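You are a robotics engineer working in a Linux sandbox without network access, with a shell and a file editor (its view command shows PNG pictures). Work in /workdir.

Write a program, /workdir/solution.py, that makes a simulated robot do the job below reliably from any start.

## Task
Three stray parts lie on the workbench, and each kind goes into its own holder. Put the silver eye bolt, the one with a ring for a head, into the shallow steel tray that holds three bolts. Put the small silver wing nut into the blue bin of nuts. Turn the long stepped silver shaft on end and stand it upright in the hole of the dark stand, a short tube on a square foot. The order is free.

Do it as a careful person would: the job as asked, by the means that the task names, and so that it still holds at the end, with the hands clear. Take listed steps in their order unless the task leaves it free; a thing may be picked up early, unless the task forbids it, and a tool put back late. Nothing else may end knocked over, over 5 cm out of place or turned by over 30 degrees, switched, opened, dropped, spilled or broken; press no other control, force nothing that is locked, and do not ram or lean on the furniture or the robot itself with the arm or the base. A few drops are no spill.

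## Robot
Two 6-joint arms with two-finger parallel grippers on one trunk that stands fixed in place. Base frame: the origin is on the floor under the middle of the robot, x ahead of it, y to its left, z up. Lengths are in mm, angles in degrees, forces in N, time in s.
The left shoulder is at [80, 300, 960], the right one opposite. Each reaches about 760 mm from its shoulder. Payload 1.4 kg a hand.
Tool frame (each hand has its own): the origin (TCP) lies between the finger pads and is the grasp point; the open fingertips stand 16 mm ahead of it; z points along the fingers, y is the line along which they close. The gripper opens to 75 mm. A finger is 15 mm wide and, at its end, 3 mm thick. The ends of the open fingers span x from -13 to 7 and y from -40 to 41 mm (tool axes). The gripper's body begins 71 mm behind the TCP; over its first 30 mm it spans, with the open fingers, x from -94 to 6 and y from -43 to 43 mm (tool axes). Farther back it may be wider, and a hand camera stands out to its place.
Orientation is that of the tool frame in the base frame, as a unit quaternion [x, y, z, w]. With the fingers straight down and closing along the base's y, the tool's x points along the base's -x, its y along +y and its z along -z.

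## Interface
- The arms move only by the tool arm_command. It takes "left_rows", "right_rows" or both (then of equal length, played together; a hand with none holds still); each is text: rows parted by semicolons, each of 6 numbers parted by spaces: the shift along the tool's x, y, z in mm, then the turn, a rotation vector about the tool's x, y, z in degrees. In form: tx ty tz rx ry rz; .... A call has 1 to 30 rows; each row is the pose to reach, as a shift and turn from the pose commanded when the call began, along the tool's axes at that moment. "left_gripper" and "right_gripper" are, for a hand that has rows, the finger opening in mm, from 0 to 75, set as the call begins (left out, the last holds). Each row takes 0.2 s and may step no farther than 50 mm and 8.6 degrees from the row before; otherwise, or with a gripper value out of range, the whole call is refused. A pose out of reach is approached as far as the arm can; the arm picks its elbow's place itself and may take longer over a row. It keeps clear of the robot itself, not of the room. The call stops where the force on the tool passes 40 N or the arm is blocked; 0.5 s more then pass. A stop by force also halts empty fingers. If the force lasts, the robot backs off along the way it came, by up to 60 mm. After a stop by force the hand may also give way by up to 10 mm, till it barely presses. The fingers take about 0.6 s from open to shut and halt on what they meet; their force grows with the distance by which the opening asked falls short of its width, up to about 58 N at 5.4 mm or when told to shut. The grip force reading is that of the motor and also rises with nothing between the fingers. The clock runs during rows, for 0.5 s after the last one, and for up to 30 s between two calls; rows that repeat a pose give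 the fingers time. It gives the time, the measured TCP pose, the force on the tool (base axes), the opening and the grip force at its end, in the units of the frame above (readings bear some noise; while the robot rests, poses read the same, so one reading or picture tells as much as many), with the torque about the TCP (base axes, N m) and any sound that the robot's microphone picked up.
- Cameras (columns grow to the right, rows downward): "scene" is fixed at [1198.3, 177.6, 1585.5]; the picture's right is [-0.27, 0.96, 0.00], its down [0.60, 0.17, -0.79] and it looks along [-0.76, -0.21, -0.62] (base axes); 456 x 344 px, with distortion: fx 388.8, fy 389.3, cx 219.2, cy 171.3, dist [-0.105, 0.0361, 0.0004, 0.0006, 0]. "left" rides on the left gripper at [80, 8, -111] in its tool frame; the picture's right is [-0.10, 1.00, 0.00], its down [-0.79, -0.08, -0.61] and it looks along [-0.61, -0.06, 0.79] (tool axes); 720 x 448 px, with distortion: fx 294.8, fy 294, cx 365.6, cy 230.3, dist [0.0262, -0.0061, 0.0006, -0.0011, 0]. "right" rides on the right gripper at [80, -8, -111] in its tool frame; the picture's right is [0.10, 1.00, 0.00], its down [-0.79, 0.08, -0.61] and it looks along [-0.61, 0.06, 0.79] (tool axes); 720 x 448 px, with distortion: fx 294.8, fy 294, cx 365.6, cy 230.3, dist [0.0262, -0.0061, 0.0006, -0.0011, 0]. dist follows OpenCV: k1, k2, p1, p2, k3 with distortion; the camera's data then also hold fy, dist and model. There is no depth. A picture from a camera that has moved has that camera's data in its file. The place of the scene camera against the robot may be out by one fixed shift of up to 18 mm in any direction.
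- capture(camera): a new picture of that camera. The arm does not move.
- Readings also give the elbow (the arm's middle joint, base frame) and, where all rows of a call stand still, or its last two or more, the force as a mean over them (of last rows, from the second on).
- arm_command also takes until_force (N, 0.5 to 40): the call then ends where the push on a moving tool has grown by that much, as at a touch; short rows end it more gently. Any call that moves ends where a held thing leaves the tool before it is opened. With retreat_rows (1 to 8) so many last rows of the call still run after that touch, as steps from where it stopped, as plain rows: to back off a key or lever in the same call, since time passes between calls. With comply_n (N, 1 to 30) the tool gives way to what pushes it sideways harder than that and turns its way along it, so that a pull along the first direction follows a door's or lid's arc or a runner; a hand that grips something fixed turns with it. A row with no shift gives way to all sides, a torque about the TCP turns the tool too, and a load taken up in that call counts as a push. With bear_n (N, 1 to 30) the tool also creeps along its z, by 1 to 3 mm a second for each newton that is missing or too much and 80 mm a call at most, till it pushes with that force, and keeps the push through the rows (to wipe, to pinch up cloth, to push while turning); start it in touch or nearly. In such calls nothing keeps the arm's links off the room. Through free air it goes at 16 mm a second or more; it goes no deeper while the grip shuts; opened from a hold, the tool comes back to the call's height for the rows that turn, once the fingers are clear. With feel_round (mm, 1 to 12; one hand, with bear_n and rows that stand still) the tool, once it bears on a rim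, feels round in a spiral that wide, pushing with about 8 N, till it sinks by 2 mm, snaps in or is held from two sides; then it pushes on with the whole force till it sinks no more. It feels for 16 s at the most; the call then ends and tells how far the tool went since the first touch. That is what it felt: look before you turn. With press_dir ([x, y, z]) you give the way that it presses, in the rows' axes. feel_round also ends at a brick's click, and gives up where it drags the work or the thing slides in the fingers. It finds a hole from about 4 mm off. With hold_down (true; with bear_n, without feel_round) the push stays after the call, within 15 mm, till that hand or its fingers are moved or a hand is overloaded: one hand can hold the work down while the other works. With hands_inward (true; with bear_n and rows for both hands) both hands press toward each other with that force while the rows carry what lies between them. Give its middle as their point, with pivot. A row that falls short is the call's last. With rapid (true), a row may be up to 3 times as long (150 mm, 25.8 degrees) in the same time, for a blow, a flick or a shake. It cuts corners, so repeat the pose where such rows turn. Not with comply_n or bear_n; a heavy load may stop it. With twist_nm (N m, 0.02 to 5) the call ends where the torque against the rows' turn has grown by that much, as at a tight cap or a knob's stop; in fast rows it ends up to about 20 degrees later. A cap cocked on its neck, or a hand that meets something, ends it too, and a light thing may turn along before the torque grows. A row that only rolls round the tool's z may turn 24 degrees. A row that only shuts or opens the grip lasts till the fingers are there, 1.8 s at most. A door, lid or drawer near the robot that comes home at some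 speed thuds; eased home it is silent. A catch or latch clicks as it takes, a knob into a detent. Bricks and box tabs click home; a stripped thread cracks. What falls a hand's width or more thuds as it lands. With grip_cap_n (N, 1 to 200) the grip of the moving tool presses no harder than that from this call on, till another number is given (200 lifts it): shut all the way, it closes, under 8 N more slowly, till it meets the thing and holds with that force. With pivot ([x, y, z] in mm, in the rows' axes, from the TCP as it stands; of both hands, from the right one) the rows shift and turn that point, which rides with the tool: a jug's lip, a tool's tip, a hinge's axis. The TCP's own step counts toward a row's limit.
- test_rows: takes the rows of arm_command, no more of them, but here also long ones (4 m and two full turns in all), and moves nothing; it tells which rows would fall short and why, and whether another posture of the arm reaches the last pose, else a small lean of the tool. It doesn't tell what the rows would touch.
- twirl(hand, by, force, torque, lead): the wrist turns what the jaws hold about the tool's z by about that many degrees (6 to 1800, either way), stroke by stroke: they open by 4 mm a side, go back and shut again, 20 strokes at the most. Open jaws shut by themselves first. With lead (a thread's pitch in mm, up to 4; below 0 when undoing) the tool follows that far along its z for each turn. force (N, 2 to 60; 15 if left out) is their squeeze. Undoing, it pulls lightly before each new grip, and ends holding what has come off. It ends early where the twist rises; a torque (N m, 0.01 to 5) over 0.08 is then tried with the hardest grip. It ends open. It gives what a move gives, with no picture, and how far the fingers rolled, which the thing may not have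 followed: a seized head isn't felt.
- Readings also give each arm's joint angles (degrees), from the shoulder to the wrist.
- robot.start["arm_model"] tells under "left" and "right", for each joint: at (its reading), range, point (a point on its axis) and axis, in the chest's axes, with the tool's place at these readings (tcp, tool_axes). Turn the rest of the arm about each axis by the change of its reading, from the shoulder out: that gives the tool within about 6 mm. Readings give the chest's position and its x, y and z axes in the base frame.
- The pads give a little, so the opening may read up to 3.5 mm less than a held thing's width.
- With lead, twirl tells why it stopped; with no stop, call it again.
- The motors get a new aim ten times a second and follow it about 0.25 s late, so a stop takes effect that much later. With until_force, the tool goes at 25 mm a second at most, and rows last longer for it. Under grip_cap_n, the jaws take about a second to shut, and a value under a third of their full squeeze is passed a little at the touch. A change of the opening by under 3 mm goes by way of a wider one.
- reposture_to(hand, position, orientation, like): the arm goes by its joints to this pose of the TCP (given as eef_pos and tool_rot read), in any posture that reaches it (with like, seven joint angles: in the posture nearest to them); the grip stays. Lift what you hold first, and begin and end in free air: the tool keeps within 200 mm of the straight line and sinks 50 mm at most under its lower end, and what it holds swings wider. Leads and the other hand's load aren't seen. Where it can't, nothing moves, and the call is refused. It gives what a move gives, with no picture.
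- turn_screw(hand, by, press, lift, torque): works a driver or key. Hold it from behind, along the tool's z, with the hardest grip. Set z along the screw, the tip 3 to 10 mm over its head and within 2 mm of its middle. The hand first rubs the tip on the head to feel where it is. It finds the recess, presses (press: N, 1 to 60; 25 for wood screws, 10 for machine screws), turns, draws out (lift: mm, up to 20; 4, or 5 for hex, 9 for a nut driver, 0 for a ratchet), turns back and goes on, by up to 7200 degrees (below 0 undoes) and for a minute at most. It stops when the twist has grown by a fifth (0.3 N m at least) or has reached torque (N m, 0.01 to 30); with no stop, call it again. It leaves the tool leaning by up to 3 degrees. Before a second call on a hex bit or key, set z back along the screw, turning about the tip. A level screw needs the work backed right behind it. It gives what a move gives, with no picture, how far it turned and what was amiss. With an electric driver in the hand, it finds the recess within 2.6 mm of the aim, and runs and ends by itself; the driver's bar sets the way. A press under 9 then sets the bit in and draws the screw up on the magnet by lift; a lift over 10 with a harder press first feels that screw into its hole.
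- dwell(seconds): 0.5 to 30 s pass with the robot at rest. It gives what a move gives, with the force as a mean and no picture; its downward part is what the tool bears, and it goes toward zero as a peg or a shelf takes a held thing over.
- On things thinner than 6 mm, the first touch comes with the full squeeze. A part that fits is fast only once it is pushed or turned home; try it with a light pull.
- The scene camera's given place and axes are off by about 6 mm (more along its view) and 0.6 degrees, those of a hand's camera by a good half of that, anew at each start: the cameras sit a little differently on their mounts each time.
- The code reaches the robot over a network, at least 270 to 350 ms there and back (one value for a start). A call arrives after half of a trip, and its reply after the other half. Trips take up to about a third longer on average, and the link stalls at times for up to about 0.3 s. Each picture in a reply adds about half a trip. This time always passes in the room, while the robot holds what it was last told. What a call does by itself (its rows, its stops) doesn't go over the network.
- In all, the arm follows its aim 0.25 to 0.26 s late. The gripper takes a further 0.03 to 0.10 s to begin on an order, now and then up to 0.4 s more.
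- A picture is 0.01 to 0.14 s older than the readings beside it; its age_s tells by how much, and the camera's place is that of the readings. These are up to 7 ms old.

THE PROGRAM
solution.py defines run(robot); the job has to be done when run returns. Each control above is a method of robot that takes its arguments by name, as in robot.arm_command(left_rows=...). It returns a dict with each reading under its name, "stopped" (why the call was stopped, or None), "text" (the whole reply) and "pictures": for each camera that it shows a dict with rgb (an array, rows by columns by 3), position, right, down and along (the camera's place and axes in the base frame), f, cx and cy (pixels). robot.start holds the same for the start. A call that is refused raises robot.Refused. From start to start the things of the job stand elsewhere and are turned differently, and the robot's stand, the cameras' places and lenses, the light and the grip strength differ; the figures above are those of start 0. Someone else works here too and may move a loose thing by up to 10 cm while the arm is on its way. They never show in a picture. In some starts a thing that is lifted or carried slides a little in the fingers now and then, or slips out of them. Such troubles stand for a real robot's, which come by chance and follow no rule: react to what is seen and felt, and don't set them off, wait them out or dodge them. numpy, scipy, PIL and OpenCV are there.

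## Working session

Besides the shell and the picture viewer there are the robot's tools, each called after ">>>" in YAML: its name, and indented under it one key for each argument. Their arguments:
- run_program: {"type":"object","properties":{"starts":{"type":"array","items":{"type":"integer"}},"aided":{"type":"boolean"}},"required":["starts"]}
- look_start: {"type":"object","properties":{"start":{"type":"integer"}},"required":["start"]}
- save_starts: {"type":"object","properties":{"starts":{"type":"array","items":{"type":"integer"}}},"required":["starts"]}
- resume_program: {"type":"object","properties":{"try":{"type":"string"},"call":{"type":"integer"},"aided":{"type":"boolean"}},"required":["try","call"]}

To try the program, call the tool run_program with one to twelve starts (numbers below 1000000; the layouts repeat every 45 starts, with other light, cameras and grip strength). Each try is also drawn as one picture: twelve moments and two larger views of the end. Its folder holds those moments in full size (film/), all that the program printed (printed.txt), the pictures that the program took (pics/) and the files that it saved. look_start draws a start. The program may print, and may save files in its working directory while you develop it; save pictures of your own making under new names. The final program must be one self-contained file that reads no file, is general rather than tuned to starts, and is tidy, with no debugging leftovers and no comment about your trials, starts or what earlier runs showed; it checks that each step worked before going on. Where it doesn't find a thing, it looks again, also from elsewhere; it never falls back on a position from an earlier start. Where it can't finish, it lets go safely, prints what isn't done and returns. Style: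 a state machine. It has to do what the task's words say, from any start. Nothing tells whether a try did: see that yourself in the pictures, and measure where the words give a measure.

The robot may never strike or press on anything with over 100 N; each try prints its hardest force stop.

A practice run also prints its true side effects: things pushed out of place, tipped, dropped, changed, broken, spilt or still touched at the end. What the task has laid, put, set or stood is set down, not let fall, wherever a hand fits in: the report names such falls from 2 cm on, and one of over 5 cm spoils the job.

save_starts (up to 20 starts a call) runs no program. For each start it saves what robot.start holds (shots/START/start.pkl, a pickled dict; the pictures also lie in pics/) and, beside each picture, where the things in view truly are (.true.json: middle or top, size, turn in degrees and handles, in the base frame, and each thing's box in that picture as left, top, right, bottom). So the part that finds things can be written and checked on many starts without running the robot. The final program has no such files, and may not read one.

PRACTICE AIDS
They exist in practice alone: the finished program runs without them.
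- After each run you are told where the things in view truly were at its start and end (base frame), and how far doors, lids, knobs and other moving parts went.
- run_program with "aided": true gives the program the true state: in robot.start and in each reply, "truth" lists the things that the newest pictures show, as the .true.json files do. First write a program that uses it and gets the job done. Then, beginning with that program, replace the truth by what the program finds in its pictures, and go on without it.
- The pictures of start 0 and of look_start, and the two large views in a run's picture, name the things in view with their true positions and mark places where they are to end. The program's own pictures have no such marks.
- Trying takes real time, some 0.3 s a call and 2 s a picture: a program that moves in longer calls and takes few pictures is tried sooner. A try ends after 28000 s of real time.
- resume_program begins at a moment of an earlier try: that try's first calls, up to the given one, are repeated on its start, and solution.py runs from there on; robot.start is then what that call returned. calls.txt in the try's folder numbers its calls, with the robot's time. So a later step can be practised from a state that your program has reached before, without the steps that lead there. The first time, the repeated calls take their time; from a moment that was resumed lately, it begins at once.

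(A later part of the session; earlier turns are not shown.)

```bash
cd /workdir && ls runs | tail -12; dev/st 015_start3; echo; dev/st 015_start19
```

```text
013_start1
013_start2
014_start0
014_start1
014_start19
014_start32
015_start11
015_start17
015_start19
015_start26
015_start3
015_start32
> search bin <636.9 -293.8 860 y-172 m0.51 v7>
> search stand <737.2 -23.8 860 y37 m0.49 v9>
> search tray <684.3 150.5 860 y0 m0.42 v8>
> search shaft <596.2 127.8 876 y-90 m0.29 v8>
> search eye bolt <581.4 -3.0 864 y-3 m0.36 v7>
> search wing nut <633.8 -57.9 867 y176 m0.32 v7>
> STATE plan eye bolt
> direct left [12.4 4.6 41. 0. 0. 38.8 -6.6 57.4 51.8 -35.3 10.4] 4.81
> width 6.60
> STATE carry eye bolt
> drop 13.08
> STATE check_box eye bolt
> lies in <732.7 143.2 866 y65 m0.32 v1> <700.4 122.5 866 y-179 m0.30 v1> <710.5 152.5 866 y-179 m0.24 v1> <652.8 144.0 866 y74 m0.22 v1>
> STATE plan wing nut
> direct right [0. 191.5 37.6 0. 0. -20. 82.4 102.4 -12.3 -20.2 -5.6] 1.14
> width 11.40
> STATE carry wing nut
> drop 5.89
> STATE check_box wing nut
> lies in <673.3 -377.8 871 y-90 m0.33 v1> <636.6 -345.5 871 y-106 m0.19 v1> <585.0 -378.7 871 y-97 m0.19 v1> <636.7 -372.9 871 y-105 m0.19 v1>
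> STATE plan shaft
> direct left None inf
> shift left [60.5 -0.6 38.7 9.6 0. -29.9 12.3 9.8] 3.89
> width 25.40
> STATE drag shaft
> STATE let_lie shaft
> lies <574.0 139.8 876 y-79 m0.33 v2>
> STATE plan shaft
> direct left [1. 179. -5.3 -2.7 4. 157.1 -7.5] 0.56
> width 32.40
> STATE raise_shaft shaft
> stand [157.2 -6.8] 0.10
> STATE sight shaft
> hanging 0.30 [-11.3 5.4 9.7 -0.8 -1.6 0. ]
> stand [157.2 3.2] 36.95
> STATE put_back shaft
> STATE set_aside shaft
> STATE let_lie shaft
> lies <576.5 133.9 876 y-78 m0.28 v2>
> STATE plan shaft
> direct left [-0.2 178.5 -5.4 -3.6 3.8 157.6 -0.4] 1.39
> width 31.60
> STATE raise_shaft shaft
> stand [158.2 -9.2] 0.04
> STATE sight shaft
> hanging 0.25 [-10.1 4.7 -7.6 0.1 0.4 0. ]
> stand [158.2 -3.4] 29.59
> STATE put_back shaft
> STATE set_aside shaft
> STATE let_lie shaft
> lies <574.0 140.5 876 y-78 m0.23 v2>
> STATE plan shaft
> direct left [-0. 178.6 -5.1 -1.8 2.2 156.8 -0.3] 1.18
> width 32.20
> STATE raise_shaft shaft
> stand [156.4 -10.4] 0.14
> STATE sight shaft
> hanging 0.21 [-10.3 4.4 -18.1 1.1 1.4 0. ]
> stand [156.8 -4.4] 31.04
> STATE put_back shaft
> STATE set_aside shaft
> STATE let_lie shaft
> lies <577.2 153.4 876 y-77 m0.27 v2>
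> STATE plan shaft
> direct left [-0.1 178.7 -5. -2.7 2.6 157.7 -3.6] 1.30
> width 32.20
> STATE raise_shaft shaft
> stand [157.3 -2.9] 0.06
> STATE sight shaft
> hanging 0.27 [-9.7 5.3 -6.5 -0.1 0.1 -0. ]
> stand [157. -5.8] 31.48
> STATE put_back shaft
> STATE set_aside shaft
> STATE let_lie shaft
> lies <575.9 158.5 876 y-77 m0.29 v2>
> STATE plan shaft
> direct left [0.5 178.9 -5.6 -3.3 4.1 158.6 -7.9] 0.76
> width 32.00
> STATE raise_shaft shaft
> stand [158. -4.7] 0.01
> STATE sight shaft
> hanging 0.24 [-8.6 5.3 -3.9 -1.5 -0.3 0. ]
> stand [157.1 -4.7] 30.93
> STATE put_back shaft
> STATE set_aside shaft
> STATE let_lie shaft
> lies <577.3 160.9 876 y-78 m0.29 v2>
> STATE plan shaft
> direct left [-0. 179.3 -5. -8. 2.6 163. -1.8] 0.82
> width 32.60
> STATE raise_shaft shaft
> stand [162.6 -3.7] 0.02
> STATE sight shaft
> hanging 0.27 [-13.9 7.7 18.1 -1.9 -2. 0. ]
> stand [162. -3.8] 161.46
> STATE put_back shaft
> STATE set_aside shaft
> STATE let_lie shaft
> lies <589.3 144.7 876 y-78 m0.30 v2>
> STATE plan shaft
> direct left [-8. 179.5 -6. -10.4 7.3 164.7 -8.6] 25.78
> shift left [74.8 0.7 32.1 9.4 0. -22.6 -4.4 -2.2] 3.31
> width 25.50
> STATE drag shaft
> STATE let_lie shaft
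> lies <576.4 142.0 876 y-79 m0.31 v2>
> STATE plan shaft
> direct left [0.5 179.1 -5.2 -6.7 3. 161.6 -8.8] 0.71
> width 32.80
> STATE raise_shaft shaft
> stand [161.2 -10.4] 0.06
> STATE sight shaft
> hanging 0.25 [-14. 7.3 1.1 -1. -0.5 0. ]
> stand [160.7 -6.1] 158.69
> STATE put_back shaft
> STATE set_aside shaft
> STATE let_lie shaft
> lies <585.1 141.7 876 y-80 m0.28 v2>
> STATE plan shaft
> STATE finish None

> search bin <628.7 -211.9 860 y116 m0.47 v7>
> search stand <765.5 -25.7 860 y77 m0.46 v9>
> search tray <624.4 250.7 860 y0 m0.44 v7>
> search shaft <535.6 227.7 876 y-90 m0.34 v6>
> search eye bolt <597.5 128.0 864 y-73 m0.43 v8>
> search wing nut <667.3 38.2 867 y-158 m0.35 v8>
> STATE plan eye bolt
> direct left [7.3 10.5 31.5 0. 0. 39.5 -6.9 65.8 27.5 -22.6 -6.1] 1.84
> width 6.60
#31 l n 9 pos [585.3, 132.0, 921.5] w 0.1 41.3 stopped in row 9 (left hand): the held thing left the tool; the commanded pose is now the measured one 
> STATE recover eye bolt
> STATE look_for eye bolt
> search eye bolt <594.2 122.4 864 y-67 m0.40 v3>
> STATE plan eye bolt
> direct left [4.8 14.6 27.8 0. 0. 39.2 -6.8 61.8 35.8 -15.8 -3.4] 1.71
> width 0.00
> STATE look_for eye bolt
> search eye bolt <543.9 50.6 864 y-105 m0.30 v2>
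> STATE plan eye bolt
> direct left [12. 17.4 33.6 0. 0. 39.4 -6.7 64.3 33. -17.7 -3.9] 1.99
> width 6.30
> STATE carry eye bolt
> drop 3.90
> STATE check_box eye bolt
> lies in <676.4 245.0 866 y73 m0.36 v1> <587.8 219.1 866 y-2 m0.27 v1> <671.9 244.2 866 y78 m0.26 v1> <639.2 247.5 866 y82 m0.24 v1>
> STATE plan wing nut
> direct left [0. 154.2 47.3 0. 0. 72. 17.5 -12.7 51.1 -53.5 -10.7] 74.59
> shift left [0. 157.2 48.2 0. 0. -97.6 -55.7 -0.6] 3.26
> width 13.00
> STATE set_aside wing nut
> STATE let_lie wing nut
> lies <568.4 -17.2 867 y-141 m0.27 v2>
> STATE plan wing nut
> direct right [0. 181.7 28. 0. 0. -21.7 -85. 3.3 52.5 0.3 3.5] 0.78
> width 11.60
> STATE carry wing nut
> drop 5.36
> STATE check_box wing nut
> lies in <715.5 -194.9 871 y177 m0.33 v1> <662.0 -154.4 871 y-132 m0.22 v1> <638.3 -166.4 871 y-95 m0.21 v1> <538.0 -262.8 871 y114 m0.17 v1>
> STATE plan shaft
> direct left None inf
> shift left [79.1 -0.1 10.9 -0.4 0. -26.3 -12.5 -2.8] 2.10
> width 25.00
> STATE drag shaft
> STATE let_lie shaft
> lies <513.7 218.0 876 y-93 m0.37 v2>
> STATE plan shaft
> direct left [-2.4 180.8 3.9 -9.8 6.8 165.4 18.3] 5.52
> width 32.40
> STATE raise_shaft shaft
> stand [165.2 21. ] 3.06
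> STATE sight shaft
> hanging 0.29 [-0.2 0.3 -5.1 0.2 0.7 -0. ]
> stand [165.1 14.7] 2.67
> over [0.4 0.3 -4.1 -0.2 -0.1 0.1] 0.31 [-0.2 -0.1 -0.3 -0.1 -0.2 0. ]
> foot [-0.4 -0.2 51.7]
> STATE insert shaft
> enter [-4.1 0.2 39.8]
> tremble [-2.1 1.4 38.9]
> over [0.5 -0.2 -2. 0. 0. -0.1] 0.28 [-0.3 0. 0.9 -0.5 -0.2 0. ]
> foot [-0.4 -0.6 50.9]
> STATE insert shaft
> enter [-1.3 -0.2 39.7]
> tremble [-2. 1.3 23.6]
> down [1.6 -1.6 24.1]
> over [0.3 0.2 -1.4 -0.3 -0.4 0.2] 0.31 [0.3 -0. 0.6 0.2 0.4 -0. ]
> foot [-1.5 0.6 50.1]
> over [0.3 -0.4 0.2 -0.2 -0.4 0.2] 0.28 [0.1 0.5 -1.9 -0.7 0.3 -0. ]
> foot [-1.4 0.2 45.9]
> over [0.6 -0.4 0.2 0.1 -0.4 0. ] 0.31 [0.3 0.3 1. 0.9 -0.2 0. ]
> foot [-0.6 2.2 48.7]
> over [0.1 -0.1 -4.5 0.5 0.8 0.1] 0.29 [0. 0.1 -1.1 -0.6 0.2 0. ]
> foot [0.9 -1.7 51.6]
> STATE insert shaft
> enter [-2. -0.4 32.6]
> down [1.3 -1.9 26.7]
> over [0.1 -0.1 -1.9 0.2 0.1 0. ] 0.31 [-0.2 -1.2 0.3 0.7 -0.1 0. ]
> foot [-0. -0.4 50.2]
> STATE insert shaft
> enter [-1.9 0.8 33.1]
> tremble [-3. 1.6 27.2]
> down [1.1 1.1 28.5]
> over [0.2 0. -1. -0.2 0. -0.1] 0.31 [-0.1 -0.5 0.6 -0. -0.2 0. ]
> foot [0.2 -0.3 49.5]
> STATE insert shaft
> enter [-1.7 0.6 37.5]
> tremble [-3.2 0.6 25.3]
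> down [0.4 -0.3 25.4]
> over [0.3 0.4 -0.6 -0.2 -0.3 0.1] 0.29 [0.5 0.2 -0.7 -0.5 -0.2 0. ]
> foot [-0.1 -0.7 47.7]
> STATE insert shaft
> enter [-2.2 1.2 35.8]
> tremble [-3.5 1.3 32.1]
> down [-0.4 -0.5 30.5]
> STATE put_back shaft
> STATE set_aside shaft
> STATE let_lie shaft
> lies <522.0 221.6 876 y-93 m0.31 v2>
> STATE plan shaft
> direct left [0.5 181.4 2.9 -10. 7.9 165.4 17.3] 31.78
> shift left [69.7 -0.8 7.7 -0.7 0. -12.6 -6. 0.3] 1.71
> width 24.70
> STATE drag shaft
> STATE let_lie shaft
> lies <514.1 216.9 876 y-93 m0.37 v2>
> STATE plan shaft
> direct left [-3.6 180.3 4.2 -10.1 7. 165. 17.2] 5.90
> width 32.90
> STATE raise_shaft shaft
> stand [165.4 20.9] 2.86
> STATE sight shaft
> hanging 0.28 [0.7 5.1 -5.4 1.1 0.3 0. ]
> stand [163.9 13.9] 2.48
> over [0.1 0.6 -1.8 -0.2 -0.3 -0.1] 0.30 [-1.8 -3.6 0.9 -1.1 0.3 -0. ]
> foot [-2.8 -5.7 50.7]
> over [-0.1 -0.5 -1.6 0.2 0.6 0.2] 0.29 [-1.5 -4. -0.1 1.1 -0.1 -0. ]
> foot [-0.2 -2.1 49.7]
> over [0.3 0.6 -0.8 -0. 0.3 0.2] 0.31 [0.2 -0.2 -1.4 0.2 0.1 0. ]
> foot [0.3 -0.5 47.4]
> STATE insert shaft
> enter [-2.1 1.6 30.9]
> down [1.4 0. 28.1]
> over [-0.1 0.1 -0.3 -0.1 -0.8 0.1] 0.32 [0.3 1.9 -0.4 -0.3 0.1 0. ]
> foot [-1.2 1.5 47.8]
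> over [0.4 -0.1 -0.8 0.1 -0.7 0.1] 0.29 [0.8 1.4 0.1 -0. 0.2 -0. ]
> foot [-1.3 1.2 48.8]
> over [0.4 -0.1 0.4 -0.1 0.1 -0.1] 0.30 [0.5 -0.2 0.6 0.1 -0.2 0. ]
> foot [0.6 0.2 48.1]
> STATE insert shaft
> enter [-1.5 0.7 33.4]
> tremble [-2.7 1.1 25. ]
> down [0.6 -0.6 25.1]
> over [0.1 0. 1.2 0.1 -0.1 0. ] 0.30 [-0.8 -1.3 -4.3 0.3 -0.1 0. ]
> foot [-0.9 -1. 42.5]
> over [-0.1 0. 0.2 -0.2 0.1 0. ] 0.28 [-0.9 -1.4 0.1 -0.6 0.1 0. ]
> foot [-0.8 -2.1 47.9]
> over [0.3 -0.1 -5.1 0.1 0.2 -0.1] 0.31 [0.3 -0. 0.6 0.3 -0. 0. ]
> foot [0.4 0.4 53.8]
> STATE insert shaft
> enter [0.2 1.7 40.8]
> tremble [-2.5 0.8 23. ]
> down [0.7 0.4 20.6]
> STATE stand shaft
> STATE check_stand shaft
> standing 0.27 [1.7 -0.1 -0.7 0.1 -0.1 0. ]
> STATE finish None
```

```bash
cd /workdir && dev/st 015_start17; echo; dev/st 015_start26; cat dev/proxy.py
```

```text
> search bin <705.6 -120.3 860 y177 m0.52 v9>
> search stand <789.8 56.1 860 y-3 m0.45 v7>
> search tray <635.3 244.8 860 y-1 m0.42 v7>
> search shaft <546.3 223.5 876 y-91 m0.36 v6>
> search eye bolt <564.9 54.4 864 y43 m0.43 v6>
> search wing nut <537.8 -30.8 867 y145 m0.29 v5>
> STATE plan eye bolt
> search bin <705.2 -120.7 860 y177 m0.49 v3>
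> direct left [10.5 -18.7 34.2 0. 0. 39.7 -6.9 61.2 40.7 -19.5 -1.5] 2.25
> width 6.20
> STATE carry eye bolt
> drop 7.06
> STATE check_box eye bolt
> lies in <673.8 234.9 866 y63 m0.36 v1> <573.9 239.4 866 y92 m0.29 v1> <658.1 278.5 866 y178 m0.26 v1> <669.3 237.9 866 y62 m0.26 v1>
> STATE plan wing nut
> search bin <682.6 -90.3 860 y158 m0.47 v3>
> direct right [0. -2.2 -18.7 0. 0. -0.5 1.4 -19.5 31.6 29.1 33.2] 8.10
> shift right [0. 193.7 24.6 0. 0. -27.7 -64.7 -30.1] 1.18
> width 11.50
> STATE carry wing nut
> search bin <665.3 -194.7 860 y-116 m0.30 v4>
> STATE carry wing nut
> search bin <681.1 -248.9 860 y174 m0.41 v4>
> STATE carry wing nut
#98 r n 2 pos [740.1, -160.5, 983.6] w 11.4 50.0 stops so far: 1 stopped in row 2 (right hand): the arm was blocked (hand on something outside); the c
> STATE recover wing nut
> STATE put_back wing nut
> STATE set_aside wing nut
> STATE let_lie wing nut
> lies <541.8 -35.5 867 y139 m0.34 v2>
> STATE plan wing nut
> search bin <728.2 -266.1 860 y156 m0.32 v3>
> direct right [0. 5.3 -16.5 0. 0. -12.3 19.3 -24.9 40.5 24.2 33.1] 10.57
> shift right [0. 6.9 -12.4 0. 0. -9.4 -13.5 1.7] 0.66
> width 11.70
> STATE carry wing nut
> search bin <737.6 -273.7 860 y166 m0.52 v4>
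> STATE carry wing nut
> search bin <734.4 -275.5 860 y167 m0.50 v4>
> STATE carry wing nut
> search bin <738.7 -289.1 860 y167 m0.48 v4>
> STATE carry wing nut
> search bin <729.1 -269.6 860 y167 m0.50 v4>
> STATE carry wing nut
> search bin <733.0 -287.7 860 y166 m0.53 v4>
> STATE carry wing nut
> drop 36.32
> STATE check_box wing nut
> lies in <659.0 -351.0 871 y-93 m0.26 v1> <694.6 -287.4 871 y-104 m0.25 v1> <667.0 -323.7 871 y-96 m0.23 v1> <746.0 -354.9 871 y-36 m0.21 v1>
> STATE plan shaft
> direct left None inf
> shift left [60.6 0.7 13.5 3.3 0. -22.2 -4.8 -0.1] 1.82
> width 25.00
> STATE drag shaft
> STATE let_lie shaft
> lies <533.6 214.4 876 y-92 m0.29 v2>
> STATE plan shaft
> direct left [-7.1 178.5 8.9 -10.2 7.3 171.4 17.1] 37.72
> shift left [69. -0.2 15.4 1.9 0. -9.8 -2.2 1. ] 1.47
> width 33.00
> STATE raise_shaft shaft
> stand [171.2 19.9] 25.77
> STATE put_back shaft
> STATE set_aside shaft
> STATE let_lie shaft
> lies <531.0 215.5 876 y-92 m0.29 v2>
> STATE plan shaft
> direct left [-6.5 178.7 8.6 -7.8 7.3 168.8 17.9] 33.67
> shift left [75.9 179.2 -7.7 -1.2 0. -7. 0.6 1. ] 1.41
> width 32.60
> STATE raise_shaft shaft
> stand [169. 18.1] 26.57
> STATE put_back shaft
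> STATE set_aside shaft
> STATE let_lie shaft
> lies <525.8 213.8 876 y-92 m0.30 v2>
> STATE plan shaft
> direct left [-6.5 180.6 7.5 -6.2 6.9 168. 14.9] 33.06
> shift left [77.5 180.7 -14.2 -0.1 0. -1.9 -0.5 0.9] 1.27
> width 31.80
> STATE raise_shaft shaft
> stand [167.4 18.3] 28.78
> STATE put_back shaft
> STATE set_aside shaft
> STATE let_lie shaft
> lies <527.4 213.7 876 y-92 m0.29 v2>
> STATE plan shaft
> direct left [-3.8 180.9 7.2 -9.5 7.1 170.6 17.7] 32.71
> shift left [73. 180. -5.6 -0.9 0. -3.7 -2.1 1.7] 1.31
> width 32.60
> STATE raise_shaft shaft
> stand [170.7 21.1] 30.17
> STATE put_back shaft
> STATE set_aside shaft
> STATE let_lie shaft
> lies <525.6 213.6 876 y-93 m0.29 v2>
> STATE plan shaft
> direct left [-5.8 180.1 8.3 -6. 7. 166.8 17. ] 29.39
> shift left [75.9 -0.7 6.8 2.7 0. -1.9 -0.5 2.2] 1.35
> width 32.30
> STATE raise_shaft shaft
> stand [167.2 18.4] 26.71
> STATE put_back shaft
> STATE set_aside shaft
> STATE let_lie shaft
> lies <523.8 215.1 876 y-93 m0.31 v2>
> STATE plan shaft
> direct left [-0.3 179.1 6.2 -1.6 5.9 162.7 17. ] 44.36
> shift left [77.1 180.1 -4.8 -0.5 0. -0.2 -0. 2.6] 1.36
> width 25.20
> STATE drag shaft
> STATE let_lie shaft
> lies <523.9 214.9 876 y-92 m0.27 v2>
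> STATE plan shaft
> direct left [-2.1 180.4 6.1 -6.4 5.6 168.3 9.1] 73.07
> shift left [59.6 -0.1 12.1 1. 0. -0.2 0.2 0.8] 1.28
> width 24.90
> STATE drag shaft
> STATE let_lie shaft
> lies <524.2 214.9 876 y-92 m0.31 v2>
> STATE plan shaft
> direct left [-1.7 181.3 6.3 -6.8 6.3 168.2 23. ] 39.27
> shift left [78. 180.7 -9.7 0.8 0. -0.5 0.7 0.8] 1.27
> width 32.40
> STATE raise_shaft shaft
> stand [168. 19.9] 37.85
> STATE put_back shaft
> STATE set_aside shaft
> STATE let_lie shaft
> lies <523.0 214.7 876 y-92 m0.31 v2>
> STATE plan shaft
> STATE finish None

> search bin <729.0 -139.4 860 y-175 m0.51 v8>
> search stand <694.8 68.3 860 y51 m0.49 v8>
> search tray <664.8 198.3 860 y0 m0.44 v8>
> search shaft <574.0 175.4 876 y-90 m0.27 v7>
> search eye bolt <557.1 58.2 864 y0 m0.40 v5>
> search wing nut <559.9 -6.5 867 y170 m0.31 v5>
> STATE plan eye bolt
> direct left [5. 217. -21.7 0. 0. 37.8 -6.7 -108.9 -5.6 32.7 -13.4] 7.33
> width 6.40
> STATE carry eye bolt
> drop 12.10
> STATE check_box eye bolt
> lies in <603.4 194.5 866 y89 m0.32 v1> <710.0 195.1 866 y65 m0.29 v1> <682.3 175.1 866 y161 m0.24 v1> <636.6 194.9 866 y83 m0.18 v1>
> STATE plan wing nut
> draw 50.23 [-91.6 2.8 82.1 2.5 0. -27.6 18.1 19. ] 27.51
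> search bin <727.8 -139.1 860 y-175 m0.45 v4>
> STATE plan wing nut
> search bin <710.8 -117.6 860 y176 m0.30 v3>
> direct right [0. 199. 36.4 0. 0. -23.2 25.3 -3.6 53.4 14.6 38.8] 17.28
> shift left [0. 175.5 28.7 0. 0. -15. -7.9 5. ] 0.91
> width 11.40
> STATE carry wing nut
> search bin <699.4 -220.9 860 y-174 m0.35 v4>
> STATE carry wing nut
> drop 56.33
> STATE carry wing nut
#107 r n 2 pos [771.8, -271.5, 992.9] w 11.3 56.7 stops so far: 1 stopped in row 2 (right hand): the arm was blocked (hand on something outside); the 
> STATE recover wing nut
> STATE put_back wing nut
> STATE set_aside wing nut
> STATE let_lie wing nut
> lies <561.8 -2.1 867 y156 m0.25 v2>
> STATE plan wing nut
> search bin <753.7 -232.7 860 y-145 m0.51 v3>
> direct right [0. 200.2 33.1 0. 0. -29.5 -43.4 -27.8 63. 15. 32.6] 9.06
> shift right [0. 197.5 33.7 0. 0. -33.7 -199.3 -53.2] 2.33
> width 11.40
> STATE carry wing nut
> search bin <758.1 -225.6 860 y-145 m0.48 v4>
> STATE carry wing nut
> search bin <750.0 -245.3 860 y-157 m0.35 v4>
> STATE carry wing nut
> search bin <685.6 -269.3 860 y-39 m0.38 v4>
> STATE carry wing nut
> drop 10.75
> STATE check_box wing nut
> lies in <674.8 -318.1 871 y12 m0.30 v1> <710.1 -271.7 871 y2 m0.18 v1> <712.3 -295.4 871 y-44 m0.17 v1> <720.9 -283.2 871 y-3 m0.15 v1>
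> STATE plan shaft
> search bin <772.4 -239.6 860 y-135 m0.55 v3>
> direct left None inf
> shift left [80.9 -0.2 30.5 5.4 0. -17.6 -72.7 -6.2] 2.52
> width 25.30
> STATE drag shaft
> STATE let_lie shaft
> lies <557.0 107.3 876 y-96 m0.25 v2>
> STATE plan shaft
> direct left [3. 179.4 -7.1 -3.8 3.4 168.7 -0.8] 0.31
> width 32.10
> STATE raise_shaft shaft
> stand [187.7 -3.1] 0.00
> STATE sight shaft
> hanging 0.30 [-1.6 -1.9 -10.9 1.3 1. -0. ]
> stand [192.4 -6.4] 0.00
> over [-0.7 0. 1. 0.2 0.1 -0. ] 0.29 [1. -0.6 2.6 -0.4 -0.4 0. ]
> foot [2.4 -1.7 49.5]
> over [-0.3 0.1 2. 0.3 0.1 -0.3] 0.28 [-0.1 -0.8 0. 0.2 0. -0. ]
> foot [0.4 -1. 46.1]
> STATE insert shaft
> enter [-1. -1.7 37.6]
> tremble [-3.9 -0.2 22.2]
> down [-0.6 -0.7 9. ]
> STATE stand shaft
> borne [-6. -2.2 -6.1]
> STATE check_stand shaft
> standing 0.30 [-1.5 -0.5 -0.7 0.4 -0.1 -0. ]
> STATE finish None
import pickle,time,sys,numpy as np
class Proxy:
    def __init__(s,robot):
        s.r=robot; s.start=robot.start; s.Refused=robot.Refused; s.LOG=[('start',{},robot.start)]; s.f=open('calls.log','w'); s.t=time.time(); s.base=0; s.known={}
    def count(s): return s.base+len(s.LOG)-1
    def note(s,*a):
        with np.printoptions(precision=1,suppress=True,linewidth=200): print(*a,file=s.f,flush=True)
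    def __getattr__(s,name):
        def call(**k):
            t=time.time()
            try: r=getattr(s.r,name)(**k)
            except s.Refused as e: s.note(name,'REFUSED',e); raise
            s.LOG.append((name,k,dict(r)))
            h='left' if ('left_rows' in k or k.get('hand')=='left') else 'right'
            if name=='capture': s.note(f'#{s.count()}',name,k['camera'],f'cpu {t-s.t:.1f}',*s.truth(r))
            else:
                extra=[l for l in r['text'].split('\n') if not l.startswith(('time','left_','right_','chest','left joints','right joints'))]
                s.note(f'#{s.count()}',name[:5],h[0],'n',k.get(h+'_rows','').count(';')+1,{a:b for a,b in k.items() if 'rows' not in a and a not in('orientation','like','position','hand')},'t',r.get('time'),f'cpu {t-s.t:.1f}','pos',r.get(h+'_eef_pos'),'F',r.get(h+'_wrist_force'),'w',r.get(h+'_gripper_width'),r.get(h+'_grasp_force'),*extra,*s.truth(r))
            s.t=time.time()
            return r
        return call
    def truth(s,r):
        T=r.get('truth') or []; T=T.get('things',[]) if isinstance(T,dict) else T; out=[]
        for t in T:
            if t['name'] in ('layshaft','shaft stand','eye bolt','wing nut','bolt tray','parts bin'):
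                d='|'+t['name'].split()[-1].replace('layshaft','shaft')+' '+' '.join(f'{v:.0f}' for v in t['centre'])+f" y{t['yaw']:.0f} t{t['tilt']:.0f}"
                if s.known.get(t['name'])!=d: out.append(d); s.known[t['name']]=d
        return out
    def save(s): pickle.dump(s.LOG,open('log.pkl','wb'))
```

```bash
cd /workdir && W=230 dev/lg 015_start17 | awk '/STATE plan wing nut/{f=1} f' | head -120
```

```text
> STATE plan wing nut
#53 capture scene cpu 3.6
> confirm tray <639.7 242.3 860 y-1 m0.43 v5> <645.7 245.3 860 y-1 m0.36 v1> 7.08
> confirm bin <707.9 -124.3 860 y177 m0.51 v3> <700.9 -97.1 860 y172 m0.11 v1> 34.85
#54 capture scene
> peek right [684. -164.6 1025.7] 0.43
#55 r n 22 {'g': 75.0} pos [673.3, -155.5, 1038.2] w 75.2 0.1
#56 capture right
> peek right [624.2 -131.2 992.4] 2.39
#57 r n 29 {'g': 75.0} cpu 3.4 pos [622.3, -123.1, 1010.4] w 75.1 0.1 |bin 660 -80 922 y154 t0
#58 capture right
> search bin <682.6 -90.3 860 y158 m0.47 v3>
> confirm stand <792.1 51.9 860 y-4 m0.47 v5> <792.6 52.5 860 y-3 m0.40 v1> 0.80
> direct right [0. -2.2 -18.7 0. 0. -0.5 1.4 -19.5 31.6 29.1 33.2] 8.10
> shift right [0. 193.7 24.6 0. 0. -27.7 -64.7 -30.1] 1.18
> STATE approach wing nut
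#59 l n 22 {'g': 75.0} cpu 23.0 pos [363.7, 332.1, 1071.0] w 75.1 0.2
#60 r n 30 {'g': 75.0} pos [535.3, -60.1, 1035.1] w 74.7 0.0
#61 r n 12 {'g': 75.0} pos [518.0, -11.5, 952.2] w 74.7 0.1
#62 capture right
> confirm wing nut <538.8 -35.3 867 y144 m0.29 v5> <539.1 -35.7 867 y156 m0.41 v1> 3.74
> STATE grasp wing nut
#63 r n 2 {'g': 44.0} cpu 3.4 pos [517.8, -13.9, 945.9] w 44.0 0.2
#64 r n 5 pos [521.9, -16.3, 919.1] w 44.0 0.1
#65 r n 3 pos [525.6, -17.6, 903.9] w 44.0 0.1
#66 r n 2 pos [522.5, -20.0, 890.2] w 44.0 0.0
#67 r n 2 pos [525.9, -17.2, 905.1] w 44.0 0.0
#68 r n 2 pos [524.9, -17.8, 897.0] w 44.0 0.0
> near [-0.5 -0.5 2.1 -0.1 0.2 0.1]
#69 r n 5 pos [526.0, -18.5, 884.4] w 44.0 0.1
> touch 2 0.24 [0.2 -0.9 -2.3 -0.4 0.6 0.3]
#70 r n 5 {'g': 0.0} pos [524.7, -19.3, 883.4] w 11.5 49.7 |nut 526 -30 870 y-35 t0
> width 11.50
> STATE lift wing nut
#71 r n 9 pos [520.1, -17.2, 929.6] w 11.4 49.9 |nut 522 -29 914 y-37 t3
> STATE carry wing nut
> place [0.4 11.2 -21.1 31.1 25.9 28.5] 6.60
#72 r n 30 cpu 1.2 pos [622.5, -84.9, 1089.6] w 11.4 49.8 |nut 627 -82 1079 y140 t74
#73 r n 10 pos [657.0, -87.9, 1045.8] w 11.4 49.7 |nut 662 -86 1037 y117 t70
#74 capture right
> confirm bin <682.5 -90.9 860 y158 m0.47 v3> <686.0 -97.0 860 y153 m0.42 v1> 15.18
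#75 r n 23 pos [377.8, -325.8, 1078.9] w 11.4 50.4 |nut 379 -324 1069 y175 t45
#76 capture scene
> peek left [687.3 34.6 970.4] 4.77
#77 l n 27 {'g': 75.0} pos [699.0, 54.7, 968.6] w 75.0 0.2 |bin 660 -85 922 y154 t0
#78 capture left |bin 659 -86 922 y155 t0
> peek left [574. -157.7 988.5] 4.00
#79 l n 30 {'g': 75.0} cpu 3.4 pos [623.1, -126.7, 969.8] w 75.1 0.0 |bin 670 -274 922 y175 t0
#80 l n 10 {'g': 75.0} pos [587.6, -139.8, 986.7] w 75.1 0.0
#81 capture left
> search bin <665.3 -194.7 860 y-116 m0.30 v4>
> STATE carry wing nut
> place [-3. -37.1 -15.4 31.3 0.1 -2.6] 0.06
#82 r n 30 cpu 6.0 pos [562.6, -159.9, 1120.3] w 11.4 49.7 right hand out of reach, approached as far as the arm can: row 27 (row 27: the arm would meet the other arm; short by 8.0 mm and 1.0 degrees) |nut 568 -161 1110 y149 t66
#83 r n 1 pos [562.6, -159.9, 1120.2] w 11.4 49.5
#84 capture right
> confirm bin <665.3 -194.7 860 y-116 m0.30 v4> <651.5 -193.2 860 y-114 m0.09 v1> 17.66
#85 r n 30 pos [359.8, -331.5, 1111.5] w 11.4 50.1 |nut 362 -329 1102 y172 t51
#86 capture scene
> peek left [526.4 -214.7 982.6] 4.12
#87 l n 6 {'g': 75.0} pos [544.6, -203.9, 975.0] w 75.1 0.1
#88 capture left
> peek left [670.9 -46.5 979.3] 5.23
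#89 l n 30 {'g': 75.0} cpu 3.1 pos [684.3, -61.3, 1030.5] w 75.1 0.0 |bin 702 -265 922 y161 t0
#90 l n 8 {'g': 75.0} pos [680.8, -36.5, 973.1] w 75.1 0.1
#91 capture left
> search bin <681.1 -248.9 860 y174 m0.41 v4>
> STATE carry wing nut
> place [-47.8 -80.8 75.5 33.8 -34.6 12.7] 3.66
#92 r n 24 cpu 7.2 pos [703.5, -172.0, 1126.6] w 11.4 49.5 |nut 710 -173 1116 y-49 t80
#93 capture right
> STATE lay wing nut
> place [-47.6 -82. 70.1 38.6 -32.2 13.3] 3.13
#94 r n 6 cpu 3.2 pos [659.9, -204.1, 1114.9] w 11.4 50.4 |nut 663 -202 1104 y-61 t70
#95 r n 9 pos [690.6, -181.8, 1058.0] w 11.4 49.6 |nut 695 -183 1047 y-60 t70
#96 r n 8 pos [716.2, -173.7, 972.5] w 11.3 50.2 |nut 721 -177 962 y-61 t69
#97 r n 6 pos [731.3, -164.0, 972.4] w 11.3 50.3 |nut 736 -168 964 y-58 t72 |bin 712 -258 922 y159 t0
#98 r n 2 pos [740.1, -160.5, 983.6] w 11.4 50.0 stops so far: 1 stopped in row 2 (right hand): the arm was blocked (hand on something outside); the commanded pose is now the measured one |nut 746 -163 972 y-54 t75 |bin 719 -255 9
> STATE recover wing nut
#99 p pos [680.6, -36.6, 970.8] w 75.1 0.1 stops so far: 1 |nut 745 -163 971 y-54 t75
#100 repos r n 1 pos [739.9, -160.9, 983.3] w 11.4 50.3 stops so far: 1
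#101 r n 9 pos [681.4, -199.0, 1020.7] w 11.4 49.9 stops so far: 1 |nut 686 -197 1009 y-56 t74 |bin 713 -254 922 y160 t0
> STATE put_back wing nut
#102 l n 28 {'g': 75.0} pos [363.0, 331.6, 1069.9] w 75.1 0.0 stops so far: 1 |nut 686 -198 1009 y-56 t74
> STATE set_aside wing nut
#103 r n 24 pos [517.1, -13.8, 947.2] w 11.4 50.0 stops so far: 1 |nut 518 -23 932 y-35 t4
#104 r n 5 pos [519.8, -13.4, 919.3] w 11.4 50.0 stops so far: 1 |nut 521 -23 904 y-35 t2
#105 r n 3 pos [523.3, -16.9, 899.6] w 11.4 50.1 stops so far: 1 |nut 524 -27 884 y-36 t1
#106 r n 2 pos [522.9, -17.3, 895.9] w 11.4 50.1 stops so far: 1 |nut 524 -27 881 y-36 t1
#107 r n 2 pos [523.5, -16.4, 898.6] w 11.4 49.7 stops so far: 1 |nut 525 -26 884 y-36 t1
> near [-0.3 -0. -0.4 -0.1 0.2 0.2]
#108 r n 5 pos [526.0, -17.1, 885.4] w 11.4 49.9 stops so far: 1 |nut 527 -27 870 y-35 t1
> touch 2 2.14 [-1. -0.4 -4.2 -0.4 0.4 -0. ]
#109 r n 3 pos [526.9, -17.4, 884.4] w 11.4 50.1 stops so far: 1 |nut 528 -27 870 y-35 t1
> touch 7 1.10 [-1.9 -0.1 -8.2 -0.1 0.9 -0.1]
> STATE let_lie wing nut
#110 r n 2 pos [527.3, -16.9, 884.9] w 11.4 50.0 stops so far: 1 |nut 529 -28 870 y-35 t1
#111 r n 5 {'g': 15.4} pos [526.8, -17.8, 884.5] w 15.5 0.1 stops so far: 1 |nut 529 -28 870 y-35 t0
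#112 r n 5 {'g': 44.0} pos [525.9, -18.2, 886.1] w 44.5 0.0 stops so far: 1
#113 r n 9 pos [516.6, -12.3, 947.6] w 44.5 0.1 stops so far: 1
#114 capture right
> peek right [503.5 -17.3 943.3] 3.32
#115 r n 15 {'g': 75.0} cpu 3.2 pos [487.4, -6.0, 957.4] w 75.0 0.0 stops so far: 1
#116 capture right
> lies <541.8 -35.5 867 y139 m0.34 v2>
> STATE plan wing nut
#117 capture scene cpu 3.3
> confirm tray <640.1 241.5 860 y-1 m0.43 v5> <645.3 244.3 860 y-1 m0.37 v1> 6.03
> confirm bin <681.4 -250.0 860 y173 m0.42 v4> <701.9 -254.6 860 y170 m0.24 v1> 25.58
#118 capture scene
> peek right [681.8 -290. 1029. ] 0.36
#119 r n 14 {'g': 75.0} pos [676.7, -274.9, 1040.6] w 75.0 0.1 stops so far: 1 |bin 726 -276 922 y166 t0
#120 capture right
> peek right [609.1 -218.4 1003.7] 2.33
#121 r n 20 {'g': 75.0} cpu 6.1 pos [601.2, -208.3, 998.8] w 75.0 0.0 stops so far: 1
#122 capture right
> search bin <728.2 -266.1 860 y156 m0.32 v3>
> confirm stand <793.5 49.8 860 y-4 m0.44 v5> <793.5 50.8 860 y-4 m0.39 v1> 1.28
> direct right [0. 5.3 -16.5 0. 0. -12.3 19.3 -24.9 40.5 24.2 33.1] 10.57
> shift right [0. 6.9 -12.4 0. 0. -9.4 -13.5 1.7] 0.66
```

```bash
cd /workdir && cat dev/data.py; cat src/25_shapes.py
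```

```text
import sys,pickle,json,os,glob,time; sys.path.insert(0,'/workdir/dev')
from core import *
np.set_printoptions(precision=1,suppress=True,linewidth=200)
NAMES={'eye bolt':'bolt','wing nut':'nut','layshaft':'shaft','bolt tray':'tray','parts bin':'bin','shaft stand':'stand'}
def truth(n,all=False):
    out={}; rest=[]
    for f in sorted(glob.glob(f'/workdir/shots/{n%45}/pics/*.true.json')):
        for t in json.load(open(f))['things']:
            if t['name'] in NAMES: out[NAMES[t['name']]]=(*t['centre'][:2],t['yaw'])
            else: rest.append(t)
    if 'shaft' in out: out['shaft']=(out['shaft'][0],out['shaft'][1],-90)
    return (out,rest) if all else out
def survey(run,upto=None,verbose=False):
    L=pickle.load(open(f'/workdir/runs/{run}/log.pkl','rb')); st=L[0][2]
    arms={s:Arm(st,s) for s in SIDES}; pic=st['pictures']['scene']; cal=Calibration(arms.values(),View(pic,camera_frame(pic))); last=st; views=[cal.scene]
    for n,k,r in L[1:upto]:
        if n!='capture':
            if 'left_eef_pos' in r: last=r
            continue
        c=k['camera']
        if c=='scene': views.append(View(r['pictures'][c],cal.scene.camera)); continue
        a=arms[c]; q=a.joints(a.read(last)); v=View(r['pictures'][c],a.true_tool(q)@a.seat(),a,q); t=time.time(); cal.add(v,last[c+'_gripper_width']>74); views.append(v)
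        if verbose: print(c,v.tied,round(time.time()-t,1))
    for v in views:
        if v.arm is None: v.camera=cal.scene.camera
        elif not v.tied: v.camera=v.arm.true_tool(v.q)@v.arm.seat()
    return cal,views
def cached(run):
    f=f'/tmp/cache_{run}.pkl'
    if not os.path.exists(f):
        cal,views=survey(run); pickle.dump([(v.arm.side if v.arm else 'scene',dict(rgb=v.rgb,f=v.focal[0],fy=v.focal[1],cx=v.middle[0],cy=v.middle[1],dist=v.lens),v.camera.origin.copy(),v.camera.axes.copy(),v.tied,v.arm,v.q) for v in views],open(f,'wb'))
    out=[]
    for s,p,o,a,t,arm,q in pickle.load(open(f,'rb')):
        v=View(p,Frame(o,a),arm,q,[arm.balls(Frame(o,a)@arm.seat().inverse(),75)] if arm else []); v.tied=t; v.name=s; out.append(v)
    return out
def crop(v,point,mm,px=200,img=None,marks=()):
    """upright, look-at crop"""
    z=np.array(point)-v.camera.origin; d=length(z); z=z/d; x=np.cross(z,UP); x/=length(x); y=np.cross(z,x)
    g=(np.arange(px)-px/2+.5)*mm/px; P=point+g[None,:,None]*x+g[:,None,None]*y
    im=cv2.remap(v.rgb if img is None else img,v.project(P).astype(np.float32),None,cv2.INTER_CUBIC); im=np.ascontiguousarray(im[...,::-1])
    for pts,col in marks:
        r=np.reshape(pts,(-1,3))-v.camera.origin; u=np.c_[r@x,r@y]/(r@z)[:,None]*d*px/mm+px/2
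        for a,b in u: cv2.circle(im,(int(a),int(b)),1 if px>250 else 0,col,-1)
    return im
def sees(v,p):
    u=v.project(np.array(p,float)); return 5<u[0]<v.size[0]-5 and 5<u[1]<(v.size[1]-5 if v.arm is None else 300)
def grid(ims,cols,out='/tmp/m.png'):
    ims=list(ims)
    while len(ims)%cols: ims.append(ims[0]*0)
    cv2.imwrite(out,np.vstack([np.hstack(ims[i:i+cols]) for i in range(0,len(ims),cols)]))
SH=dict(bin=BIN,stand=STAND,tray=TRAY,shaft=SHAFT,bolt=BOLT,nut=NUT)
def found(n): return {k:Thing(s,Frame(*p)) for (k,s),p in zip(SH.items(),pickle.load(open('/tmp/found.pkl','rb'))[n])}
def world(n):
    tr,rest=truth(n,True); T={SH[k].name:Thing(SH[k],on_bench(*tr[k])) for k in SH if k in tr}
    t=T['tray'].pose.origin; T['shaft']=Thing(SHAFT,on_bench(t[0]-91,t[1]-20,-90))
    C=[Thing(FLANGE_BOLT,on_bench(t[0]+a,t[1]+b,0,2)) for a,b in((-19,-27),(-9,0),(1,27))]
    rng=np.random.default_rng(n)
    C+=[Thing(HEX_NUT,T['bin'].pose@Frame((x+rng.uniform(-6,6),y+rng.uniform(-6,6),4))) for x,y in [(a,b) for a in(-45,0,45) for b in(-80,-45,-10)]+[(-45,25)]]
    st=pickle.load(open(f'/workdir/shots/{n}/start.pkl','rb'))
    return T,C,{s:Arm(st,s) for s in SIDES}
def ck(run,pat='*_choose',idx=0):
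    import core
    f=sorted(glob.glob(f'/workdir/runs/{run}/ck/{pat}.pkl'))[idx]; d=dict(vars(core)); d.update({'P:'+k:v for k,v in PINCHES.items()}); d['PROXY']=None
    class U(pickle.Unpickler):
        def persistent_load(s,k): return np.load(k)['arr_0'] if k.startswith('/') else d[k]
    return U(open(f,'rb')).load()[0]
def sh(a): return 'None' if a is None else f"<{a.centre[0]:.1f} {a.centre[1]:.1f} y{a.pose.yaw:.0f} m{a.match:.2f} v{len(a.views)}>"
# ---------------------------------------------------------------- shapes

def block(low, high):
    """A box between two corners, as a solid: its frame, half sizes and corner radius."""
    return Frame(np.add(low, high) / 2), np.subtract(high, low) / 2, 0.0


def drum(start, end, radius):
    """A cylinder whose axis lies in the plane y = 0, as a solid."""
    along = np.subtract(end, start)
    frame = Frame(np.add(start, end) / 2, turn(1, np.degrees(np.arctan2(along[0], along[2]))))
    return frame, np.array([radius, radius, length(along) / 2]), radius


def wire(corners, radius=0.0, step=6.0):
    """Outline points along a line through the corners: place, direction and radius of each."""
    corners = np.asarray(corners, float)
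    run = np.r_[0, np.cumsum(length(np.diff(corners, axis=0)))]
    stops = np.linspace(0, run[-1], max(2, round(run[-1] / step)) + 1)
    points = np.stack([np.interp(stops, run, column) for column in corners.T], -1)
    along = np.diff(points, axis=0)
    rows = np.c_[points[:-1] + along / 2, along / length(along)[:, None], np.full(len(along), radius)]
    return np.vstack([rows, rows * (1, 1, 1, -1, -1, -1, 1)]) if radius else rows


def oval(middle, first, second):
    angle = np.linspace(0, 2 * np.pi, 49)[:, None]
    return middle + np.cos(angle) * first + np.sin(angle) * second


def level_ring(x, z, radius):
    return oval((x, 0, z), (radius, 0, 0), (0, radius, 0))


def rectangle(x, y, z):
    return [(x, y, z), (-x, y, z), (-x, -y, z), (x, -y, z), (x, y, z)]


def open_box(x, y, height, wall, front):
    return [block((-x, -y, 0), (x, y, wall)), block((-x, -y, 0), (x, wall - y, front)),
            block((-x, y - wall, 0), (x, y, height)), block((-x, -y, 0), (wall - x, y, height)),
            block((x - wall, -y, 0), (x, y, height))]


@dataclass(eq=False)
class Shape:
    """A thing in its own frame, whose origin lies on the bench when the thing rests there.

    Each of the levels pairs a height above the bench with the cross-section that shows there.
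    """
    name: str
    solids: list
    outline: np.ndarray
    colour: str
    period: int
    levels: tuple
    centre: tuple = (0, 0, 0)
    weight: float = 0.0
    least_match: float = 0.2

    @cached_property
    def reach(self):
        return length(self.outline[:, :3]).max() + self.outline[:, 6].max()

    @property
    def floor(self):
        """Half length, half width and height of a box's floor."""
        return self.solids[0][1] * (1, 1, 2)

    @cached_property
    def balls(self):
        rows = np.unique(self.outline[:, [0, 1, 2, 6]], axis=0)
        return rows[np.linspace(0, len(rows) - 1, min(len(rows), 36)).astype(int)]

    def distance(self, points):
        """Signed distance of points, given in the shape's frame, from its solids."""
        nearest = np.inf
        for frame, half, radius in self.solids:
            beyond = abs((points - frame.origin) @ frame.axes) - half
            a, b, c = beyond[..., 0] + radius, beyond[..., 1] + radius, beyond[..., 2]
            flat = np.hypot(np.maximum(a, 0), np.maximum(b, 0)) + np.minimum(np.maximum(a, b), 0) - radius
            gap = np.hypot(np.maximum(flat, 0), np.maximum(c, 0)) + np.minimum(np.maximum(flat, c), 0)
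            nearest = np.minimum(nearest, gap)
        return nearest

    def hides(self, points, eye):
        """Whether the solids stand between each point and the eye, all in the shape's frame."""
        hidden = np.zeros(points.shape[:-1], bool)
        for frame, half, radius in self.solids:
            inner = half - np.minimum(half / 2, 1) - (0.2 * radius, 0.2 * radius, 0)
            start, ray = (points - frame.origin) @ frame.axes, (eye - points) @ frame.axes + 1e-9
            enter, leave = (-np.sign(ray) * inner - start) / ray, (np.sign(ray) * inner - start) / ray
            hidden |= np.maximum(enter.max(-1), 0) < np.minimum(leave.min(-1), 1)
        return hidden

    def toppled(self, frame):
        """The same thing at rest in another way."""
        outline = np.c_[frame.place(self.outline[:, :3]), self.outline[:, 3:6] @ frame.axes.T, self.outline[:, 6]]
        solids = [(frame @ own, half, radius) for own, half, radius in self.solids]
        return Shape(self.name, solids, outline, self.colour, 360, self.levels, frame.place(np.array([self.centre]))[0])


SHAFT_STEPS = ((95, 42.5, 12.5), (42.5, -27, 16), (-27, -95, 12.5))
SHAFT = Shape(
    "shaft", [drum((a, 0, 16), (b, 0, 16), r) for a, b, r in SHAFT_STEPS],
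    np.vstack([wire([(a, 0, 16), (b, 0, 16)], r, 8) for a, b, r in SHAFT_STEPS]
              + [wire(oval((x, 0, 16), (0, r, 0), (0, 0, r)), step=5)
                 for x, r in ((95, 11.5), (42.5, 16), (-27, 16), (-65, 12.5), (-95, 11.5))]),
    "steel", 360, ((16, 16),), (2.6, 0, 16), 8.7, 0.18)
SHAFT_FOOT = Frame((95, 0, 16))
BOLT = Shape(
    "eye bolt", [drum((-26.3, 0, 0), (-26.3, 0, 8), 16.2), drum((-12, 0, 4), (42.5, 0, 4), 4)],
    np.vstack([wire(level_ring(-26.3, 4, 12.6), 3.7, 4), wire([(-9, 0, 4), (42.5, 0, 4)], 4.1, 4),
               wire(oval((42.5, 0, 4), (0, 3.5, 0), (0, 0, 3.5)), step=2)]),
    "steel", 360, ((4, 4),), (-7.5, 0, 4))
NUT = Shape(
    "wing nut", [drum((0, 0, 0), (0, 0, 10), 6.5)] + [drum((5 * s, 0, 6), (17.5 * s, 0, 18), 2.5) for s in (1, -1)],
    np.vstack([wire([(0, 0, 1), (0, 0, 8)], 7, 2), wire(level_ring(0, 0, 6.7), step=2), wire(level_ring(0, 9.2, 3.8), step=2)]
              + [wire(oval((12 * s, 0, 12), (5.5 * s, 0, 5.5), (-3 * s, 0, 3.1))[np.r_[32:49, :17]], step=2) for s in (1, -1)]),
    "steel", 180, ((5, 5),), (0, 0, 7))
TOPPLED_NUT = NUT.toppled(Frame((0, 7, 7), turn(0, 100)))
TRAY = Shape(
    "tray", open_box(75, 50, 28, 2, 28),
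    np.vstack([wire(rectangle(73, 49, 28), step=8), wire(rectangle(70, 47, 2), step=8)]),
    "steel", 180, ((28, 1),))
BIN = Shape(
    "bin", open_box(74, 116, 125, 4, 68),
    np.vstack([wire([(71, 115, 0), (-71, 115, 0), (-71, -113, 0), (71, -113, 0), (71, 115, 0)], step=14),
               wire([(-73, -115, 68), (73, -115, 68)], step=8),
               wire([(-71, -113, 0), (-73, -113, 125), (-73, 116, 125), (73, 116, 125), (73, -113, 125), (71, -113, 0)], step=10)]
              + [wire([(71 * s, 115, 0), (73 * s, 116, 125)], step=10) for s in (1, -1)]),
    "blue", 360, ((2, 2),))
STAND = Shape(
    "stand", [block((-40, -40, 0), (40, 40, 8)), drum((0, 0, 0), (0, 0, 48), 24)],
    np.vstack([wire(rectangle(39, 39, z)) for z in (0, 7)] + [wire([(0, 0, 8), (0, 0, 47.5)], 23.5, 4)]
              + [wire(level_ring(0, 47.5, r), step=4) for r in (23.5, 13.8)]),
    "dark", 90, ((4, 4), (40, 40)))
FLANGE_BOLT = Shape(
    "bolt", [drum((-19.5, 0, 10), (-13, 0, 9), 9.5), drum((-13, 0, 9), (20, 0, 5), 5)],
    np.vstack([wire([(-19.5, 0, 10), (-13, 0, 9)], 8.7, 2), wire([(-11, 0, 9), (20, 0, 5)], 4.7, 6),
               wire([(-4, 0, 11.5), (20, 0, 8.5)], step=3)]
              + [wire(oval((x, 0, z), (0, r, 0), (r / 7, 0, r)), step=3)
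                 for x, z, r in ((-19.5, 10, 8.5), (-13, 9, 8.7), (20, 5, 4.5))]),
    "steel", 360, ((7, 7),), (0, 0, 8), least_match=0.1)
HEX_NUT = Shape(
    "nut", [drum((0, 0, 0), (0, 0, 8), 9.5)],
    np.vstack([wire(level_ring(0, z, r), step=3) for z, r in ((0, 9), (8, 8.7), (8, 4.7))]),
    "steel", 1, ((4, 4),), (0, 0, 4))
CONTENTS = {TRAY: (FLANGE_BOLT, 3), BIN: (HEX_NUT, 10)}
```

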